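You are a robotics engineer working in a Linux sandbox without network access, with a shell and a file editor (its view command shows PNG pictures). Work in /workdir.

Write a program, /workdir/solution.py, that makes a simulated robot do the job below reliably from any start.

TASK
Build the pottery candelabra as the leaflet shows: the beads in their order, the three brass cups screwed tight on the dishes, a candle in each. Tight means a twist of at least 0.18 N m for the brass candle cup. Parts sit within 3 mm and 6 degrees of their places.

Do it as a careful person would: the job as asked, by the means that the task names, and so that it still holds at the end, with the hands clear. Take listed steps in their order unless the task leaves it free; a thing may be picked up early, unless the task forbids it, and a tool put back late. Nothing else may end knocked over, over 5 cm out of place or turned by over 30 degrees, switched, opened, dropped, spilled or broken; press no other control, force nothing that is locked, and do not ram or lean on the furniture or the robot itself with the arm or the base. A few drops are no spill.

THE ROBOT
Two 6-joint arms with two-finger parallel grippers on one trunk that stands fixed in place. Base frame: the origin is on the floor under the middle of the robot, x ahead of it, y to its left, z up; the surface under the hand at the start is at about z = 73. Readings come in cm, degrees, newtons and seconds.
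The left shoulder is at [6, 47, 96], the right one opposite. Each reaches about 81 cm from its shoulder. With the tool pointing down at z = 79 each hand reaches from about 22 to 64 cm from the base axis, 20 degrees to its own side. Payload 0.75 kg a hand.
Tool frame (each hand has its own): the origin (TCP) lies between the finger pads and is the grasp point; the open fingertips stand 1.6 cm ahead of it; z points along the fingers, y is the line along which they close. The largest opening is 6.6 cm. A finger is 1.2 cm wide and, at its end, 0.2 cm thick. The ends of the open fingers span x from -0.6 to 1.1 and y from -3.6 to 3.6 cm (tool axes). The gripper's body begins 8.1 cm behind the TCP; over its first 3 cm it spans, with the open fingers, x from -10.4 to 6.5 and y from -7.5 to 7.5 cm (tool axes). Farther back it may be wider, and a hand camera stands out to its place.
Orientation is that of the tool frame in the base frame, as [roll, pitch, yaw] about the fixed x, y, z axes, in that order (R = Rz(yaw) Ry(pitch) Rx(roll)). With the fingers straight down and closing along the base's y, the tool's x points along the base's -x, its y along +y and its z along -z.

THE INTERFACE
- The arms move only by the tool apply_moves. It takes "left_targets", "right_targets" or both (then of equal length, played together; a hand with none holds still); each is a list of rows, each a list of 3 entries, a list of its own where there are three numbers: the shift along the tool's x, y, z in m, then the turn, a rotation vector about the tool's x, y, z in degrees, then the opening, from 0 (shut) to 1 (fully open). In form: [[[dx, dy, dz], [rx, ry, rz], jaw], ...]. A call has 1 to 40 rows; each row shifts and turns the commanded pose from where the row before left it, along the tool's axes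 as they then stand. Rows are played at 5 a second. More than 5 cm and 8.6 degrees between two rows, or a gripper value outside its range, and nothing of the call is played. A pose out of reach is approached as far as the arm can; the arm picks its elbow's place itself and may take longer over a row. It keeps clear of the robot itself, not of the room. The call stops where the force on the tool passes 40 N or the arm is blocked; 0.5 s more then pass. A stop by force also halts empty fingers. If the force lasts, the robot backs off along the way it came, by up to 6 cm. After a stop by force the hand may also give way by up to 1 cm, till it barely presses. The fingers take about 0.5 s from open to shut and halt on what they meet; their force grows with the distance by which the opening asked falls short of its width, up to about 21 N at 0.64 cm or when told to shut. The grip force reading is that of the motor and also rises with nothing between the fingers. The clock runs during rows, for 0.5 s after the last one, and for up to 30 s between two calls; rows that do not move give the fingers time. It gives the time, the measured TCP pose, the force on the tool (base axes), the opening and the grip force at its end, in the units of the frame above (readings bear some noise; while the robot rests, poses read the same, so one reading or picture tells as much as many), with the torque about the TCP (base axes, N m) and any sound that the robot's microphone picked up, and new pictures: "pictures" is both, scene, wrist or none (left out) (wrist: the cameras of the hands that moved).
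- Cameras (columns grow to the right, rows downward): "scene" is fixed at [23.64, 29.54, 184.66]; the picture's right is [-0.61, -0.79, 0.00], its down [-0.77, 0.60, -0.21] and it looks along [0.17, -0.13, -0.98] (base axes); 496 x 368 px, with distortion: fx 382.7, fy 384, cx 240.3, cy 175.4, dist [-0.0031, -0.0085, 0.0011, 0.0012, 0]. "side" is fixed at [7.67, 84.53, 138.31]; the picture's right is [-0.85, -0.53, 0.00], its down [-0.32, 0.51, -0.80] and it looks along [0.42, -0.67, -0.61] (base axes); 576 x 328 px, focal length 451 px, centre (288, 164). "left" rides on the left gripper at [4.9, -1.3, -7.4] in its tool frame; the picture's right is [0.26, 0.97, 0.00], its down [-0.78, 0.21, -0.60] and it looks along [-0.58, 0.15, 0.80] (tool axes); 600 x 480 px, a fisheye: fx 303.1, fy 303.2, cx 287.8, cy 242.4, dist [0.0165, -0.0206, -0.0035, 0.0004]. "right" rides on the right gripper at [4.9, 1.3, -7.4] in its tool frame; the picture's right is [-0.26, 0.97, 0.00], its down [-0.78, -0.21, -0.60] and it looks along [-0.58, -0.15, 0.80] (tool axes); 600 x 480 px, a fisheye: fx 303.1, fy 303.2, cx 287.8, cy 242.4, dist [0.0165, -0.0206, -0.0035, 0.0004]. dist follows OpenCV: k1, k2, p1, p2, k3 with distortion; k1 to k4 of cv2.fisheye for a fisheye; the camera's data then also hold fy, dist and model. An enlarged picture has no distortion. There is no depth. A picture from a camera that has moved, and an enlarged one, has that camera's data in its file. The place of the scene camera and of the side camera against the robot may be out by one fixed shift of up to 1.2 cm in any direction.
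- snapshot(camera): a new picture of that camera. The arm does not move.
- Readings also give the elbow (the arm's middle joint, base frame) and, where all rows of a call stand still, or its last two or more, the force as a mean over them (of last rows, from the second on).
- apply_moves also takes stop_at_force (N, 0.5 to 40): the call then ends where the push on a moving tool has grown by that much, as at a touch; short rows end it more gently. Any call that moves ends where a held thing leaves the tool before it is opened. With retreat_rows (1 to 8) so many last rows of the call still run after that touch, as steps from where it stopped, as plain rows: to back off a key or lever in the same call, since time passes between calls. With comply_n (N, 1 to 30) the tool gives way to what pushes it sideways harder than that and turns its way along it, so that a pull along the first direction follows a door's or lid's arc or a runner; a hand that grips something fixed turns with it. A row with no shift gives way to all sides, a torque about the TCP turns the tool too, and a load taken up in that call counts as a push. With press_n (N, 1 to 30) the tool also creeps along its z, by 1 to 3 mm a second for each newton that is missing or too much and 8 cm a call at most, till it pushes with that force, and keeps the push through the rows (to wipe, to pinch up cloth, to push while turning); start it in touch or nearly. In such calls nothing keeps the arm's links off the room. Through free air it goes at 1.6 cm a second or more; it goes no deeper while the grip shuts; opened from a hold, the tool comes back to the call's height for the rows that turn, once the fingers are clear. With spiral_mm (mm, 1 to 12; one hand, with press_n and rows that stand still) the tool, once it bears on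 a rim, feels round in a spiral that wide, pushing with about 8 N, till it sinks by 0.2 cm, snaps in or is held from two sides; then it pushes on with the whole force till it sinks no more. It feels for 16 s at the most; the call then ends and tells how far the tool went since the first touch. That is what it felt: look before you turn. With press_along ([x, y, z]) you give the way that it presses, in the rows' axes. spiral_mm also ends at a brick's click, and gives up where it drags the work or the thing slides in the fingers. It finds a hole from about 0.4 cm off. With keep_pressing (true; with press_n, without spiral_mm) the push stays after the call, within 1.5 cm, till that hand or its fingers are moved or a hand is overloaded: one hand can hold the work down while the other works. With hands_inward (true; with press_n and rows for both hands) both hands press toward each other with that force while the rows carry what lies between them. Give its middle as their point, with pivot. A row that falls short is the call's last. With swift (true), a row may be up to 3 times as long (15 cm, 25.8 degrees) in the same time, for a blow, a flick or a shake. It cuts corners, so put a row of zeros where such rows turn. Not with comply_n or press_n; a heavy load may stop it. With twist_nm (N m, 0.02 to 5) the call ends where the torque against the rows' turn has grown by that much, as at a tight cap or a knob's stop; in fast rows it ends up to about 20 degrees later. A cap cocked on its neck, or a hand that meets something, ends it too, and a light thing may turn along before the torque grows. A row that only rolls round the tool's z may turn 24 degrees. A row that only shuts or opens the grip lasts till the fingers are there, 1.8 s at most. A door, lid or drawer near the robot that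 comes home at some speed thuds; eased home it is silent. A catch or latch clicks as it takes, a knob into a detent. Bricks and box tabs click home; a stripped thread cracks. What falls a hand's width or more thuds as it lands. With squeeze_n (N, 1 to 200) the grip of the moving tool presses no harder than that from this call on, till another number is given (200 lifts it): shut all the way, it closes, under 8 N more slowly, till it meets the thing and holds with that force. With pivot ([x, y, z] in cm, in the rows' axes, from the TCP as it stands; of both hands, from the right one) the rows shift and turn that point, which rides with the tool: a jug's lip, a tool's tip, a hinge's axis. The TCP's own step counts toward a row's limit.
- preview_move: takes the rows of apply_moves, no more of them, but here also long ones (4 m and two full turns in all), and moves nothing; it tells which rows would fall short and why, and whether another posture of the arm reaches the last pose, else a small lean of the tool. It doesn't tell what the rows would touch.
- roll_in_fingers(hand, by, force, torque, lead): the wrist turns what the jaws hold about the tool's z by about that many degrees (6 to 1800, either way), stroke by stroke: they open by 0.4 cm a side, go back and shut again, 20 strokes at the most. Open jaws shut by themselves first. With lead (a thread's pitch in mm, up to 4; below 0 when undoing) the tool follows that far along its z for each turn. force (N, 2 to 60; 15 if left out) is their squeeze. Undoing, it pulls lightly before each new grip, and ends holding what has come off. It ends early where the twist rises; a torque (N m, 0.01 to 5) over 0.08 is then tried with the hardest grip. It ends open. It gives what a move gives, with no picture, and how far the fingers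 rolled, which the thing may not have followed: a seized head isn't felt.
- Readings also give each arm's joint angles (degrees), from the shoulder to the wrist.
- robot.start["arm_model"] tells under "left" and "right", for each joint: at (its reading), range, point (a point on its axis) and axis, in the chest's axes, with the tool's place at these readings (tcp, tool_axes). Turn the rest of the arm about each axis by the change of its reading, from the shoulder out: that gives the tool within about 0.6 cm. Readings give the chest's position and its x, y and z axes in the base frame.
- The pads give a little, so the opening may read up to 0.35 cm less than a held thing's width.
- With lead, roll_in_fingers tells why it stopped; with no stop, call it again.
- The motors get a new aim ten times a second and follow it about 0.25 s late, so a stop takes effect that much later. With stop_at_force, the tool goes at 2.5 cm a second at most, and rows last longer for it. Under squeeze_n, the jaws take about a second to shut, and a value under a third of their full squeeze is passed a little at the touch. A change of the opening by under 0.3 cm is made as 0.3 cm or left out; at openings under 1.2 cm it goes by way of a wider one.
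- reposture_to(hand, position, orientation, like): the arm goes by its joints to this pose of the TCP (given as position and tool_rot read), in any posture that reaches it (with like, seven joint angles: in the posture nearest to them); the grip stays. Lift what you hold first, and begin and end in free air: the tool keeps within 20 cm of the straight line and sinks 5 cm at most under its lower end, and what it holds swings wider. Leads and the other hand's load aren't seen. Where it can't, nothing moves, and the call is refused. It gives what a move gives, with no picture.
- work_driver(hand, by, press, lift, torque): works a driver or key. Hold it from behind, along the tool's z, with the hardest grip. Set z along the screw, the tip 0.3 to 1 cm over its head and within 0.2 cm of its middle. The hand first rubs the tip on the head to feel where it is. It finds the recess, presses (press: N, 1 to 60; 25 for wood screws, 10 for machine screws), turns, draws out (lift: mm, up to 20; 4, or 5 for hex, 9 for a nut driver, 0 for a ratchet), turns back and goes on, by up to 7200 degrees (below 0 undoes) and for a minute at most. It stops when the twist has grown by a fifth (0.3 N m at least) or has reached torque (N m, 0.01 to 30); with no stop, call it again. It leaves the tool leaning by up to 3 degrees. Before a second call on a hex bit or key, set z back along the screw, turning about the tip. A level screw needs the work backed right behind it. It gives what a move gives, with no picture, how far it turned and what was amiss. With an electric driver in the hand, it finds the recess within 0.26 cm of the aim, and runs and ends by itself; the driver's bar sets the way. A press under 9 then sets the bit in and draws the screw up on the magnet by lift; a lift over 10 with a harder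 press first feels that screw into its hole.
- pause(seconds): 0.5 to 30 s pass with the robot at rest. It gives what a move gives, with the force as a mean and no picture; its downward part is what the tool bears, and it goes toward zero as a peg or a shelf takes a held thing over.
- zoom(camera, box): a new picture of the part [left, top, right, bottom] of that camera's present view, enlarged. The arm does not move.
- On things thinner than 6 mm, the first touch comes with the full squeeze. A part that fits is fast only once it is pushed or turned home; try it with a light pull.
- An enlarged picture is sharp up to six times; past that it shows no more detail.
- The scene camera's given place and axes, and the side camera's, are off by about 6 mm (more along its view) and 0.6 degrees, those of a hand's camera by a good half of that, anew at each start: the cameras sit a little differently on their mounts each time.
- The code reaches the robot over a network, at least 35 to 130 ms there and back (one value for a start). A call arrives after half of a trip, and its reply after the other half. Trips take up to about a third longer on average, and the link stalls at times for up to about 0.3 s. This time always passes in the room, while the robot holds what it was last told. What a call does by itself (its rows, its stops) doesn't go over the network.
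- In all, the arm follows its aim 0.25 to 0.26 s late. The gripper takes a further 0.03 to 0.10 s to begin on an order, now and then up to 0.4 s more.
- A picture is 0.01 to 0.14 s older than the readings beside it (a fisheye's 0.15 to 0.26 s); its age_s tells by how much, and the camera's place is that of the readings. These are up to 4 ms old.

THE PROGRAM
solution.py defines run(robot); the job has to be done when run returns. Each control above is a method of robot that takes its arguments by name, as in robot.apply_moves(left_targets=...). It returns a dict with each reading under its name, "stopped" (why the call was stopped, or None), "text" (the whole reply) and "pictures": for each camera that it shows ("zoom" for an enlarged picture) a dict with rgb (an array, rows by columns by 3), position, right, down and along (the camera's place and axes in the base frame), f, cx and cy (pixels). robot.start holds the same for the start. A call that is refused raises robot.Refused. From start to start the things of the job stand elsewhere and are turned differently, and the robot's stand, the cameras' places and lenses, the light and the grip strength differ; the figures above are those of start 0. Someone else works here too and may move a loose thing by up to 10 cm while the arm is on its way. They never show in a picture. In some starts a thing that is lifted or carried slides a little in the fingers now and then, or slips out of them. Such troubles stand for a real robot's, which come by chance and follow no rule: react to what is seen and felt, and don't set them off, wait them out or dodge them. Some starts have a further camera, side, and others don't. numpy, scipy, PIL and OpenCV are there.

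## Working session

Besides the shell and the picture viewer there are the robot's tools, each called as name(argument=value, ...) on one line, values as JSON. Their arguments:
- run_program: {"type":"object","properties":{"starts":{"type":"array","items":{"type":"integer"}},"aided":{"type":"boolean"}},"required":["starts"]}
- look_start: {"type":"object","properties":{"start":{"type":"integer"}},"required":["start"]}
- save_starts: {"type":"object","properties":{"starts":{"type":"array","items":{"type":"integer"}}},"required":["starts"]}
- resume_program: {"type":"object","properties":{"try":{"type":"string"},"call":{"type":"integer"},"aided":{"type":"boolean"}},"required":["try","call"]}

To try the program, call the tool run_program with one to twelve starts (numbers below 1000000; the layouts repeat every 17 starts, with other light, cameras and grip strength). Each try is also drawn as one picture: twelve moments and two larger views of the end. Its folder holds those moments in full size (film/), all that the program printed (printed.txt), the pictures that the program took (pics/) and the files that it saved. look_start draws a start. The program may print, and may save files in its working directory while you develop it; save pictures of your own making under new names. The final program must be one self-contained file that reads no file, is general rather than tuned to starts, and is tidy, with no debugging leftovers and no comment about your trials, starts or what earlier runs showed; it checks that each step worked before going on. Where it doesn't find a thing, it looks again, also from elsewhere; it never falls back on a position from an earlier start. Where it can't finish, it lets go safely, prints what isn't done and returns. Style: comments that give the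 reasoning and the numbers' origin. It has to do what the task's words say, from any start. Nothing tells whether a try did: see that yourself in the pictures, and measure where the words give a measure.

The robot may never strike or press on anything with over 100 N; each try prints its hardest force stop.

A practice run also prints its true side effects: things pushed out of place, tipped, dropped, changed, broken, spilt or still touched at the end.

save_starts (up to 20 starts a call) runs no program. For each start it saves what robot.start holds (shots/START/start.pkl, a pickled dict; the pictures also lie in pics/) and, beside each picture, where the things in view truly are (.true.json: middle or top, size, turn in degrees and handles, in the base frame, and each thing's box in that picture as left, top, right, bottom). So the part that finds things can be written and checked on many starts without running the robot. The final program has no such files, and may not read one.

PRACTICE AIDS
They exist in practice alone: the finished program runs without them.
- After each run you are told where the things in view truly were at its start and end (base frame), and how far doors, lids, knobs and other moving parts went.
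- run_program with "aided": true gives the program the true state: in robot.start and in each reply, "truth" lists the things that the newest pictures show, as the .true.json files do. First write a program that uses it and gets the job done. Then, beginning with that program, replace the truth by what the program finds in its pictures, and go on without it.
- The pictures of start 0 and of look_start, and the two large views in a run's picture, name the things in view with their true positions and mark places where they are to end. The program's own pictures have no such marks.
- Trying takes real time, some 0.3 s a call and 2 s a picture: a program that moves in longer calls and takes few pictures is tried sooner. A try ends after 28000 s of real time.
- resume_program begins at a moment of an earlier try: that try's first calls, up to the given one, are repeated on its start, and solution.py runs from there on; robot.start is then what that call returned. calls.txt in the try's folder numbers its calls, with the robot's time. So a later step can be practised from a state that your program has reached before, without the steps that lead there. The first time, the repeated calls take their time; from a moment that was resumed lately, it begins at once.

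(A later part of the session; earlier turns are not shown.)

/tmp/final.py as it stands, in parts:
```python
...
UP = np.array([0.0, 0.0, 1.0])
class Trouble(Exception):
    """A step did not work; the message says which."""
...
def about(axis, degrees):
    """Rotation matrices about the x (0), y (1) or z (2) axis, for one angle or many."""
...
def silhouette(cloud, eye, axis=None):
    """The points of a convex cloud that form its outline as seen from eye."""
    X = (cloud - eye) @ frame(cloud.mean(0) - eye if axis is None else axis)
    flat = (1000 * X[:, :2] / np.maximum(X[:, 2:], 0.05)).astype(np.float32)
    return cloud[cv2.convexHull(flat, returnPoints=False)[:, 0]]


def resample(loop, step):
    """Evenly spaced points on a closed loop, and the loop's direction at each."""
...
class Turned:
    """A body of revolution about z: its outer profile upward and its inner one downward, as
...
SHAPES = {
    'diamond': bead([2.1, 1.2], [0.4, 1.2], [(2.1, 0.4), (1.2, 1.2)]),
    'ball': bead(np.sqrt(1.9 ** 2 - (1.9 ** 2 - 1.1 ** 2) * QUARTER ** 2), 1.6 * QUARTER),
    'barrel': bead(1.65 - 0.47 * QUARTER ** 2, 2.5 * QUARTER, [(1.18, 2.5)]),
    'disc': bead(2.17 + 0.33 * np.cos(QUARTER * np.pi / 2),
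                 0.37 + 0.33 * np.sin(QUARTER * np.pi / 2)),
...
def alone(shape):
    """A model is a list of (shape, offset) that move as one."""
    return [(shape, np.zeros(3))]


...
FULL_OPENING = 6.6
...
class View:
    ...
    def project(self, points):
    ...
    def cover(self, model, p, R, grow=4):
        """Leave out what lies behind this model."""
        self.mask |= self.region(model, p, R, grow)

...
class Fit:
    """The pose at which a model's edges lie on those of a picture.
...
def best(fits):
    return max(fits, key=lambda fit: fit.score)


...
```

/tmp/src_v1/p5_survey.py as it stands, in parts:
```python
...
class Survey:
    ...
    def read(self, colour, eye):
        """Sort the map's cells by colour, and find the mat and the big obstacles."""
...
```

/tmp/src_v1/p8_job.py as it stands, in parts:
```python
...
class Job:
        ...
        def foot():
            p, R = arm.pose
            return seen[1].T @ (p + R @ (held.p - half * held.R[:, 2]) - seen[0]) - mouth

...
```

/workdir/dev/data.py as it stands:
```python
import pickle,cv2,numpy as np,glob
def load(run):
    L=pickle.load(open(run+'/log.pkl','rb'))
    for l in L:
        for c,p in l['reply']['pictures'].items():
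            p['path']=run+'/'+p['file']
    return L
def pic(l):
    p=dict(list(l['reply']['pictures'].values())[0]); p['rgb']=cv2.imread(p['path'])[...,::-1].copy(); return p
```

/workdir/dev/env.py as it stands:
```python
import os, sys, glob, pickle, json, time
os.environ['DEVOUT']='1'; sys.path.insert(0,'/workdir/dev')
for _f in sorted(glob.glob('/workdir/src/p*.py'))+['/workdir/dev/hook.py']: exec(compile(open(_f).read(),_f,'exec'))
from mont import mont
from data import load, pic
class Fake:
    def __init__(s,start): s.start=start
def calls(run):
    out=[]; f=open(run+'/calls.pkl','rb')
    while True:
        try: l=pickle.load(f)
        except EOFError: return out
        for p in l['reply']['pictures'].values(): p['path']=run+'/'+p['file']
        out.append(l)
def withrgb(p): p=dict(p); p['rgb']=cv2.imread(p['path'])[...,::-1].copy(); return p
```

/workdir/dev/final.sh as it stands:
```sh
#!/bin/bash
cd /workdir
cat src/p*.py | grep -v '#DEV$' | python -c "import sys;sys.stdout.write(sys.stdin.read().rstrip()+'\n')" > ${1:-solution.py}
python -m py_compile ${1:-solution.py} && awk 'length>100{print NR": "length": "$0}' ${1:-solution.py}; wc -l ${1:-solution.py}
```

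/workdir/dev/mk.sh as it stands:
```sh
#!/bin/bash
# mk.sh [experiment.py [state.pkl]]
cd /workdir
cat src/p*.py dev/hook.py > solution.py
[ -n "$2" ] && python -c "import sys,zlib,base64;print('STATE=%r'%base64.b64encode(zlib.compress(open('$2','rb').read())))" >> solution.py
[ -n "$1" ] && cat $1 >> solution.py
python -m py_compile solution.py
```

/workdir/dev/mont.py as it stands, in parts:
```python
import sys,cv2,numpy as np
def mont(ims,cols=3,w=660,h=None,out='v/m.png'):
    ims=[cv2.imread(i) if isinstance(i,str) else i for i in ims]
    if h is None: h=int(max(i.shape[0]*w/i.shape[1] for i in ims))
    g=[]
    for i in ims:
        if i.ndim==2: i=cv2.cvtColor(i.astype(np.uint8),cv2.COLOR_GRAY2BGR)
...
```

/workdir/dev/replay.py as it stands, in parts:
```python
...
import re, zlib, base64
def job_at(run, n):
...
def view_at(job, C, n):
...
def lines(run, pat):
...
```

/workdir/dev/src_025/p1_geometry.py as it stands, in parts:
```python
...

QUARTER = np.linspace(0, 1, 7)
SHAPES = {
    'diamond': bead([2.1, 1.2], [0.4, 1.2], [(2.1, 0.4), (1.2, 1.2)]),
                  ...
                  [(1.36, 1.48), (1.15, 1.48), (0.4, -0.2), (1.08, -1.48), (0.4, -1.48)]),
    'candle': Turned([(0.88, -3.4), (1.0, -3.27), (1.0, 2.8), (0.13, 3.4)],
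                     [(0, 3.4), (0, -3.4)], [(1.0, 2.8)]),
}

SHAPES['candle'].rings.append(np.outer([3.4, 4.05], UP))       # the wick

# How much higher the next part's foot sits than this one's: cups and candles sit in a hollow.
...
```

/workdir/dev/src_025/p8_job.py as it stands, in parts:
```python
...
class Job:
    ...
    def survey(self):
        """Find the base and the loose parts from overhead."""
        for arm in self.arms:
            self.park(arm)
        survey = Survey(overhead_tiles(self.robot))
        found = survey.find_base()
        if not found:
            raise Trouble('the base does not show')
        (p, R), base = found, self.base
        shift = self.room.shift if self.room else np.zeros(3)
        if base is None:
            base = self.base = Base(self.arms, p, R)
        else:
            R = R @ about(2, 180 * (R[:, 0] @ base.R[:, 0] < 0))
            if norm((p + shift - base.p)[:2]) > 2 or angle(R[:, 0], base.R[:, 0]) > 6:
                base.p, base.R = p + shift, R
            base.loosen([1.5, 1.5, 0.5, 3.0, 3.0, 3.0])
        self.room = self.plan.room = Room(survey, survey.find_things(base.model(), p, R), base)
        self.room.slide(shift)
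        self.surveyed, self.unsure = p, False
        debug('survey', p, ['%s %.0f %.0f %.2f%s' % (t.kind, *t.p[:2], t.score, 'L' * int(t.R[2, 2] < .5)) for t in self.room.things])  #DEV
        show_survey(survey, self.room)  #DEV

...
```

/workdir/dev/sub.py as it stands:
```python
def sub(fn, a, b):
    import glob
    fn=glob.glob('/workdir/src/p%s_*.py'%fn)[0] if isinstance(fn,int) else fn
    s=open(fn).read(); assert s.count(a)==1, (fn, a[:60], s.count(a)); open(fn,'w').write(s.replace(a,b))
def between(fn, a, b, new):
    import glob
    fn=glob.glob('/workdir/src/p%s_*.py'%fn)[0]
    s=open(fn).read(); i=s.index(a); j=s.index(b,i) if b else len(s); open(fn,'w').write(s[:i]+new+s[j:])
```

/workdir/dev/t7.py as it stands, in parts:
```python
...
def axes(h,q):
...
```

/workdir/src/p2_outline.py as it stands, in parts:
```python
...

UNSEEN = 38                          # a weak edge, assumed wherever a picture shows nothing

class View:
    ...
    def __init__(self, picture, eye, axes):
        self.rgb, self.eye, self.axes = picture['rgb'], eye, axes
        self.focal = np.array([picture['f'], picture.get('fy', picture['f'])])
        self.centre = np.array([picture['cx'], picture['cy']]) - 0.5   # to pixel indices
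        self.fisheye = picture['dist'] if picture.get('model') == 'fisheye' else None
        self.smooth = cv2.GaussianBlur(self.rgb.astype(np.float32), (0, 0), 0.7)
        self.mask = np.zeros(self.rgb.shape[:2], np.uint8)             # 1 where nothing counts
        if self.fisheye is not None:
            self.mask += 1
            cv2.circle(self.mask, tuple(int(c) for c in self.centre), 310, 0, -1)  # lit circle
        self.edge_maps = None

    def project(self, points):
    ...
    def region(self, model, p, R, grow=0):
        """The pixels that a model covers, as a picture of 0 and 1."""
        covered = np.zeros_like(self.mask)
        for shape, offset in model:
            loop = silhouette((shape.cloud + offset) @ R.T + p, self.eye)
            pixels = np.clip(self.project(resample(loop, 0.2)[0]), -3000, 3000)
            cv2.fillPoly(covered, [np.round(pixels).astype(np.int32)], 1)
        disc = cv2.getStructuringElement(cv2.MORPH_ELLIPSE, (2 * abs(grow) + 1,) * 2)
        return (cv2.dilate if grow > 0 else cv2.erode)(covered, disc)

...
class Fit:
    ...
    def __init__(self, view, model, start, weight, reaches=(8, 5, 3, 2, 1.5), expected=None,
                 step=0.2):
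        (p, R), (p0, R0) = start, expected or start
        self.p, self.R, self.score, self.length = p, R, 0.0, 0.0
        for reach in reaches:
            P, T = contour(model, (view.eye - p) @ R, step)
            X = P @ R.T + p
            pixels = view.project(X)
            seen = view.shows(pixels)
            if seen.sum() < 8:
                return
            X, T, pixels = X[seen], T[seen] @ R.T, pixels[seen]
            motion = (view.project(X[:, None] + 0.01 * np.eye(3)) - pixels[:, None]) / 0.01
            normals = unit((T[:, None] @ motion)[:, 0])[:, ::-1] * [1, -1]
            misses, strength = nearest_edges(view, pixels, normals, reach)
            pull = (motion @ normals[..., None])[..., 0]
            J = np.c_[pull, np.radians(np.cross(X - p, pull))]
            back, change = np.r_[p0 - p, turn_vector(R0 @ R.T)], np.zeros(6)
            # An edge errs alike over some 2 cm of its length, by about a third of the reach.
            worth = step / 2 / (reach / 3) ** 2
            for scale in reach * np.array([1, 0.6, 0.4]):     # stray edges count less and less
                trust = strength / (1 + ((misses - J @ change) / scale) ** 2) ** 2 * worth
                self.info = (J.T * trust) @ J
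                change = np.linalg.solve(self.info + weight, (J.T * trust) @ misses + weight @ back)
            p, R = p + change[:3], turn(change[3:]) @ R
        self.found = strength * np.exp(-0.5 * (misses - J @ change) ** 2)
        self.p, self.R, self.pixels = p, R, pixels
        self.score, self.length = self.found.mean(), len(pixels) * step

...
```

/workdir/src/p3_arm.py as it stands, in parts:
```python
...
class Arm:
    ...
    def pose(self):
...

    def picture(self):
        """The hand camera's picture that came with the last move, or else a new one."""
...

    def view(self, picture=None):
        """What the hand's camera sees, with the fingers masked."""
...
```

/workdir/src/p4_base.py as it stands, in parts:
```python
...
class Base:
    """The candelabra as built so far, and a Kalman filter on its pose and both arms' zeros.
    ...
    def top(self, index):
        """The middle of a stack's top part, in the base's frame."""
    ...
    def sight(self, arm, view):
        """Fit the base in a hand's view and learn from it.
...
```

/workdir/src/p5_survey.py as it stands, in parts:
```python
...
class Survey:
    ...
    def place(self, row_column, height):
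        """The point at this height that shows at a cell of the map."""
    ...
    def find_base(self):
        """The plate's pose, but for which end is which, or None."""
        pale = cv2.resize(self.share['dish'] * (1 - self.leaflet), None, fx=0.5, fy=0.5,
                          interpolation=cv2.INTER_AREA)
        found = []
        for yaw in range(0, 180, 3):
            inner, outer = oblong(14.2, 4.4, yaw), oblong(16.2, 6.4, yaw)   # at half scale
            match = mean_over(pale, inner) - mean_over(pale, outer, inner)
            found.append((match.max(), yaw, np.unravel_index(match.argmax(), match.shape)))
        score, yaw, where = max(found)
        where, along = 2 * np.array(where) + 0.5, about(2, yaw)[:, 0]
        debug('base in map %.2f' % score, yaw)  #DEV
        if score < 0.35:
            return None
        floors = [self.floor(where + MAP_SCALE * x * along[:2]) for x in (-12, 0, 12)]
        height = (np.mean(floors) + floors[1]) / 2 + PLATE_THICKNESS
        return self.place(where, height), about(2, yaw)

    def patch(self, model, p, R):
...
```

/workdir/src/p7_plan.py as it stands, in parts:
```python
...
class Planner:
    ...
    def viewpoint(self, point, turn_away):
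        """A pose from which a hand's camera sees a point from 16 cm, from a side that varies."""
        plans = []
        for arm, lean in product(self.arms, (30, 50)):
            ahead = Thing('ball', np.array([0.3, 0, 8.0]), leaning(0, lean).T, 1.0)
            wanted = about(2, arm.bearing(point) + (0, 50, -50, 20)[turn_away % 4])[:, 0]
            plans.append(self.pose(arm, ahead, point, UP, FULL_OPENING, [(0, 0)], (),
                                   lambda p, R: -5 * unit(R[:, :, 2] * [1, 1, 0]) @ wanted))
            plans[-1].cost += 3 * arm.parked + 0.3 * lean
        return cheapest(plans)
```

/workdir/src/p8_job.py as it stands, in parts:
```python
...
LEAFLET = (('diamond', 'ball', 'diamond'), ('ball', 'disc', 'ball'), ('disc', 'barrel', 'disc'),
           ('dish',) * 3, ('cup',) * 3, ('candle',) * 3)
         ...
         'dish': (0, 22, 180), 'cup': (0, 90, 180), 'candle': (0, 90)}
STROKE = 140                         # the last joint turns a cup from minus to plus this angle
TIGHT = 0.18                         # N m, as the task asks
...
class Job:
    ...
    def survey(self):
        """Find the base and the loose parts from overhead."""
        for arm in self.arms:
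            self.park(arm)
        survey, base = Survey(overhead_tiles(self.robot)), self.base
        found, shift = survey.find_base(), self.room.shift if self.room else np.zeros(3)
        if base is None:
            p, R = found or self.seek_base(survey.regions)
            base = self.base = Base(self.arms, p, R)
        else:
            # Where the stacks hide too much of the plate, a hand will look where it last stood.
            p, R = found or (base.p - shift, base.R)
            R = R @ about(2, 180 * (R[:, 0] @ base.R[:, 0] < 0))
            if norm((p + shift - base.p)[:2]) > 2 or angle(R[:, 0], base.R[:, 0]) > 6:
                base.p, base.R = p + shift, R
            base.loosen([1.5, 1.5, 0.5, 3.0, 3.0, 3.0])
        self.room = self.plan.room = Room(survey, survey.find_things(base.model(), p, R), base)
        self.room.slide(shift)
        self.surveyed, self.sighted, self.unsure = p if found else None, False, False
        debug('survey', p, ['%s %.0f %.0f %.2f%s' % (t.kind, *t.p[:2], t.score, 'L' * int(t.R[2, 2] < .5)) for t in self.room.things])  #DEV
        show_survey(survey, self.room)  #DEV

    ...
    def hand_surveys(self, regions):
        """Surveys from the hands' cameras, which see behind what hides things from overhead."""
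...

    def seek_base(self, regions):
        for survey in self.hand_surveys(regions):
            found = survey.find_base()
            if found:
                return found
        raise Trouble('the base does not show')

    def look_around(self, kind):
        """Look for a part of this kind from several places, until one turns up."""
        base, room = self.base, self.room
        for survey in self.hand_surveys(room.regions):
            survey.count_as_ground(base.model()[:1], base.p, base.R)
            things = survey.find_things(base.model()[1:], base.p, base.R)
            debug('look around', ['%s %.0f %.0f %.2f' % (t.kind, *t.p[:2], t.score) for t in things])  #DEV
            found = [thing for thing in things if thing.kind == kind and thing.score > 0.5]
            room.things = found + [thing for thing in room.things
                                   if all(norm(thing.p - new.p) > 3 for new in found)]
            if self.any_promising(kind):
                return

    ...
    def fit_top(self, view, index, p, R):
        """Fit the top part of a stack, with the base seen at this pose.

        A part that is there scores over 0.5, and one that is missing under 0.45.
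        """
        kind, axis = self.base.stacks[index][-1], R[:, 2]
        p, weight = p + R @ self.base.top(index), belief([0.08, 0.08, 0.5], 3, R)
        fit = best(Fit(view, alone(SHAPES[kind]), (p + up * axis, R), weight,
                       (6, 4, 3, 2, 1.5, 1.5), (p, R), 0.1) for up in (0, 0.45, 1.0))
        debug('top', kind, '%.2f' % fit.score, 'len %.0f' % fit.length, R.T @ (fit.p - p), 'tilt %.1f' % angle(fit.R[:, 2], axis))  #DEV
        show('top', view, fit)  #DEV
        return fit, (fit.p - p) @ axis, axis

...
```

```bash
cd /workdir && cat > /tmp/ed.py <<'EOF'
exec(open('/workdir/dev/sub.py').read())
sub(2, """        self.edge_maps = None
""", """        self.burnt = cv2.erode((self.rgb[..., 1] > 244).astype(np.uint8), np.ones((3, 3)))
        self.edge_maps = None
""")
sub(2, """        self.found = strength * np.exp(-0.5 * (misses - J @ change) ** 2)
""", """        # Where the picture is burnt out to white no edge can show, which tells nothing either way.
        self.found = np.maximum(strength * np.exp(-0.5 * (misses - J @ change) ** 2),
                                BURNT * view.burnt[tuple(pixels.round().astype(int).T[::-1])])
""")
sub(2, """UNSEEN = 38 """, """BURNT = 0.4                          # what an edge counts where the picture is too bright for it
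UNSEEN = 38 """)
sub(2, """            loop = silhouette((shape.cloud + offset) @ R.T + p, self.eye)
            pixels = np.clip(self.project(resample(loop, 0.2)[0]), -3000, 3000)
            cv2.fillPoly(covered, [np.round(pixels).astype(np.int32)], 1)
""", """            cloud = (shape.cloud + offset) @ R.T + p
            # The outline of what lies behind a fisheye would run right round its picture.
            if ((cloud - self.eye) @ self.axes[2]).max() > 0:
                pixels = self.project(resample(silhouette(cloud, self.eye), 0.2)[0])
                cv2.fillPoly(covered, [np.round(np.clip(pixels, -3000, 3000)).astype(np.int32)], 1)
""")
# best of the hands' views for the base
sub(5, '''"""The plate's pose, but for which end is which, or None."""''', '''"""How well the plate shows, and its pose but for which end is which."""''')
sub(5, """        if score < 0.35:
            return None
""", "")
sub(5, "        return self.place(where, height), about(2, yaw)\n", "        return score, self.place(where, height), about(2, yaw)\n")
between(8, "        found, shift = survey.find_base()", "            R = R @ about(2, 180 * (R[:, 0]", """        shift = self.room.shift if self.room else np.zeros(3)
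        score, p, R = survey.find_base()
        shows = score > PLATE_SHOWS
        if base is None:
            p, R = (p, R) if shows else self.seek_base(survey.regions)
            base = self.base = Base(self.arms, p, R)
        else:
            # Where the stacks hide too much of the plate, a hand will look where it last stood.
            p, R = (p, R) if shows else (base.p - shift, base.R)
""")
sub(8, "p if found else None, False, False", "p if shows else None, False, False")
between(8, "    def seek_base(self, regions):", "    def look_around", '''    def seek_base(self, regions):
        """The base's pose from whichever of the hands' views shows it best."""
        score, p, R = max((survey.find_base() for survey in self.hand_surveys(regions)),
                          key=lambda found: found[0], default=(0, None, None))
        if score <= PLATE_SHOWS:
            raise Trouble('the base does not show')
        return p, R

''')
sub(8, "STROKE = 140 ", "PLATE_SHOWS = 0.35                   # a bare plate scores 0.85, and 0.5 under full stacks\nSTROKE = 140 ")
EOF
python /tmp/ed.py && cat > dev/t42.py <<'EOF'
exec(open('dev/env.py').read()); exec(open('dev/replay.py').read())
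debug=lambda *a:None
import collections
res=collections.defaultdict(list)
for s in sys.argv[1:]:
    run='runs/'+s; C=calls(run)
    cps=[int(x[-8:-4]) for x in sorted(glob.glob(run+'/state_*.pkl'))]
    for n,l,v in lines(run,'top '):
        kind=l.split()[3]
        if kind in('diamond','ball'): continue
        nxt=[k for k in range(len(cps)) if cps[k]>=n]
        if not nxt or (kind!='candle' and cps[nxt[0]]-n>3): continue
        k=nxt[0]
        if kind=='candle' and cps[k]-n>3: continue
        index=(0,2,1)[k%3]; out=[]
        for BURNT in (0,0.4):
            job=job_at(run,cps[k]); arm,view=view_at(job,C,n)
            if job.base.stacks[index][-1]!=kind: break
            mask=view.mask.copy()
            view.cover(alone(SHAPES[kind]), job.base.p + job.base.R @ job.base.top(index), job.base.R, grow=10)
            try: seen=job.base.sight(arm,view)
            except Trouble: break
            view.mask=mask; a=job.fit_top(view,index,*seen)[0].score; st=job.base.stacks[index]; b=None
            if len(st)<6:
                st.append(LEAFLET[len(st)][index]); b=job.fit_top(view,index,*seen)[0].score
            out.append((a,b,st[-1]))
        if len(out)==2:
            res['there',kind].append('%.2f>%.2f'%(out[0][0],out[1][0]))
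            if b is not None: res['missing',out[0][2]].append('%.2f>%.2f'%(out[0][1],out[1][1]))
for k in sorted(res): print(k,' '.join(sorted(res[k],reverse=k[0]=='missing')[:12]))
EOF
time python dev/t42.py 025_start211 025_start222 025_start233 024_start206 025_start212 025_start235
```

```text
('missing', 'barrel') 0.32>0.32 0.28>0.28 0.26>0.26 0.21>0.22 0.21>0.21 0.18>0.18
('missing', 'candle') 0.45>0.45 0.44>0.44 0.43>0.43 0.39>0.39 0.38>0.38 0.38>0.38 0.37>0.37 0.37>0.37 0.36>0.36 0.35>0.35 0.35>0.35 0.34>0.34
('missing', 'cup') 0.29>0.29 0.25>0.42 0.25>0.25 0.25>0.25 0.23>0.37 0.23>0.23 0.22>0.22 0.21>0.21 0.20>0.32 0.20>0.23 0.19>0.19 0.19>0.19
('missing', 'dish') 0.32>0.32 0.30>0.30 0.28>0.28 0.27>0.27 0.26>0.27 0.25>0.25 0.24>0.25 0.23>0.23 0.23>0.23 0.22>0.22 0.21>0.21 0.21>0.21
('there', 'barrel') 0.66>0.66 0.69>0.69 0.69>0.69 0.75>0.75 0.78>0.78 0.82>0.82
('there', 'candle') 0.55>0.56 0.56>0.56 0.58>0.58 0.61>0.61 0.64>0.64 0.64>0.64 0.65>0.65 0.66>0.66 0.68>0.68 0.70>0.70 0.71>0.71 0.71>0.71
('there', 'cup') 0.59>0.59 0.69>0.69 0.72>0.72 0.72>0.72 0.75>0.75 0.75>0.75 0.76>0.76 0.76>0.76 0.76>0.76 0.76>0.76 0.77>0.77 0.80>0.80
('there', 'disc') 0.56>0.57 0.63>0.63 0.65>0.65 0.66>0.66 0.66>0.66 0.68>0.68 0.71>0.71 0.75>0.75 0.76>0.76 0.77>0.77 0.77>0.77 0.79>0.79
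('there', 'dish') 0.40>0.59 0.49>0.59 0.52>0.58 0.52>0.58 0.56>0.57 0.56>0.65 0.57>0.66 0.58>0.58 0.59>0.61 0.60>0.60 0.62>0.65 0.63>0.63
real	1m10.301s
user	1m9.959s
sys	0m0.347s
```

```bash
cd /workdir && sed -i 's/^BURNT = 0.4  /BURNT = 0.35 /' src/p2_outline.py && grep -n "^BURNT" src/p2_outline.py && python dev/mont.py 3 500 runs/025_start211/ov_0609_top.jpg runs/025_start211/ov_0610_top.jpg runs/025_start211/ov_0611_top.jpg runs/025_start211/ov_0612_top.jpg runs/024_start220/ov_0686_top.jpg runs/025_start222/ov_0523_hand.jpg
```

```text
3:BURNT = 0.35                         # what an edge counts where the picture is too bright for it
```

View /workdir/v/m.png

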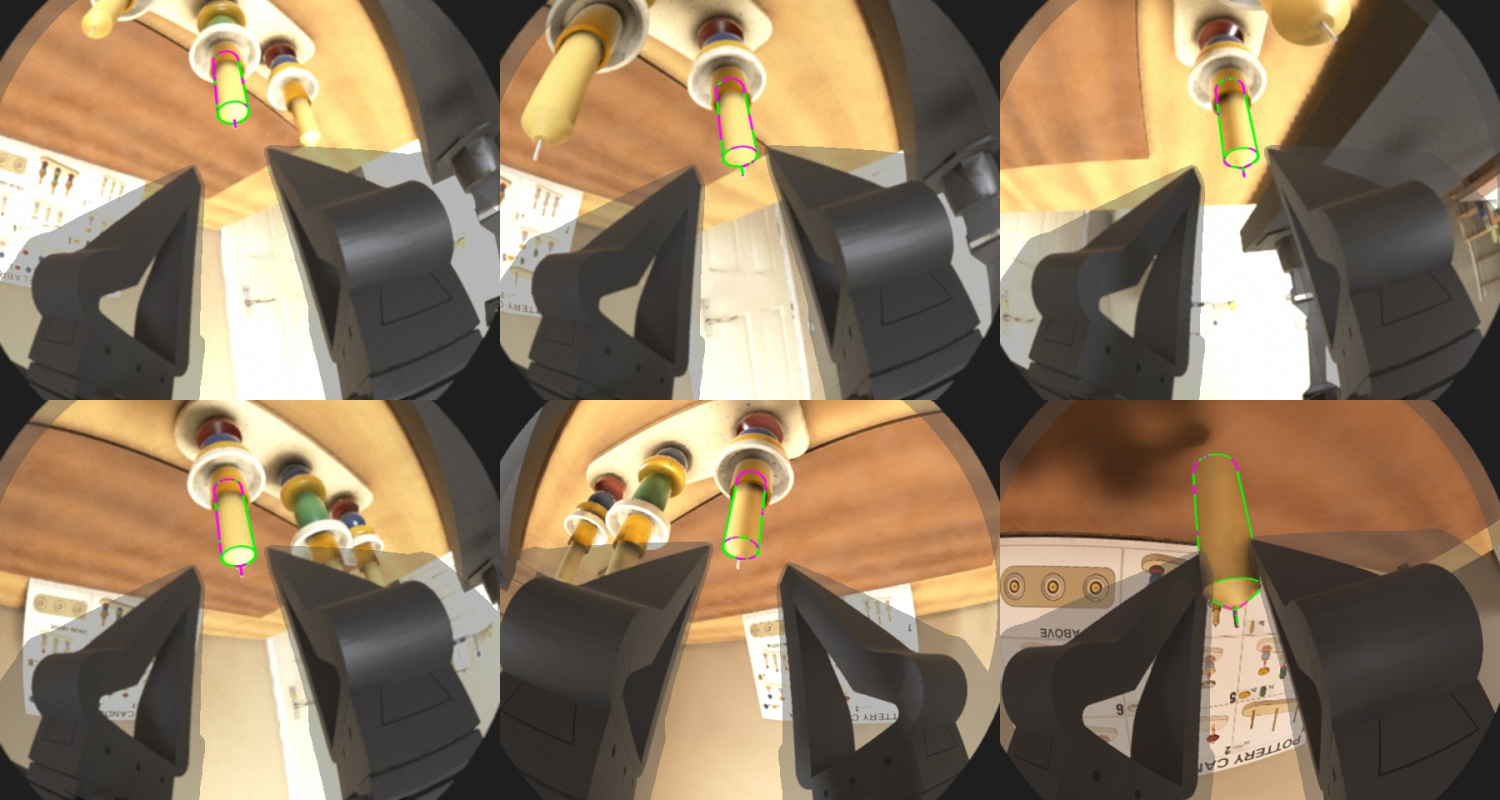

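```bash
cd /workdir && cat > /tmp/ed.py <<'EOF'
exec(open('/workdir/dev/sub.py').read())
sub(1, """    'candle': Turned([(0.88, -3.4), (1.0, -3.27), (1.0, 2.8), (0.13, 3.4)],
                     [(0, 3.4), (0, -3.4)], [(1.0, 2.8)]),
}

SHAPES['candle'].rings.append(np.outer([3.4, 4.05], UP))       # the wick
""", """    'candle': candle([(0.88, -3.4), (1.0, -3.27)]),
}
# What shows of a part in its place: a candle's foot is hidden in its cup.
MOUNTED = SHAPES | {'candle': candle([(1.0, -1.72)])}
""")
sub(1, """QUARTER = np.linspace(0, 1, 7)
""", '''def candle(foot):
    """A candle from the lower end of its profile, with its wick as one more edge."""
    shape = Turned(foot + [(1.0, 2.8), (0.13, 3.4)], [(0, 3.4), (0, foot[0][1])], [(1.0, 2.8)])
    shape.rings.append(np.outer([3.4, 4.05], UP))
    return shape


QUARTER = np.linspace(0, 1, 7)
''')
sub(8, "fit = best(Fit(view, alone(SHAPES[kind]), (p + up * axis, R), weight,", "fit = best(Fit(view, alone(MOUNTED[kind]), (p + up * axis, R), weight,")
sub(7, """            plans.append(self.pose(arm, ahead, point, UP, FULL_OPENING, [(0, 0)], (),
""", """            plans.append(self.pose(arm, ahead, point, UP, FULL_OPENING, [(0, 0), (0, -2)], (),
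""")
EOF
python /tmp/ed.py && sed -i 's/for BURNT in (0,0.4)/for BURNT in (0,0.35)/' dev/t42.py && time python dev/t42.py 025_start211 025_start222 025_start233 024_start206 025_start212 025_start235 024_start220 025_start209 | grep -E "candle|dish|cup"
```

```text
('missing', 'candle') 0.45>0.45 0.43>0.43 0.41>0.41 0.39>0.39 0.38>0.38 0.35>0.35 0.35>0.35 0.35>0.35 0.35>0.35 0.34>0.34 0.34>0.34 0.34>0.34
('missing', 'cup') 0.29>0.29 0.26>0.26 0.25>0.39 0.25>0.25 0.25>0.25 0.25>0.25 0.23>0.35 0.23>0.23 0.22>0.22 0.21>0.21 0.20>0.31 0.20>0.23
('missing', 'dish') 0.46>0.46 0.32>0.32 0.30>0.30 0.28>0.28 0.28>0.28 0.27>0.27 0.27>0.27 0.26>0.27 0.26>0.26 0.25>0.25 0.24>0.25 0.23>0.23
('there', 'candle') 0.60>0.61 0.62>0.62 0.65>0.65 0.68>0.68 0.69>0.69 0.70>0.70 0.70>0.70 0.71>0.71 0.73>0.73 0.73>0.73 0.76>0.76 0.76>0.76
('there', 'cup') 0.59>0.59 0.69>0.69 0.72>0.72 0.72>0.72 0.75>0.75 0.75>0.75 0.76>0.76 0.76>0.76 0.76>0.76 0.76>0.76 0.76>0.76 0.77>0.77
('there', 'dish') 0.40>0.56 0.49>0.57 0.52>0.57 0.52>0.57 0.56>0.56 0.56>0.64 0.57>0.65 0.58>0.58 0.59>0.60 0.60>0.60 0.60>0.60 0.60>0.60
real	1m25.332s
user	1m24.929s
sys	0m0.544s
```

```bash
cd /workdir && bash dev/final.sh /tmp/final.py && python dev/lint.py /tmp/final.py && bash dev/mk.sh && rm -rf dev/src_027 && cp -r src dev/src_027
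```

```text
2090 /tmp/final.py
unused globals set()
undefined top self
undefined top index
unused in hides {'eye'}
unused attrs set()
```

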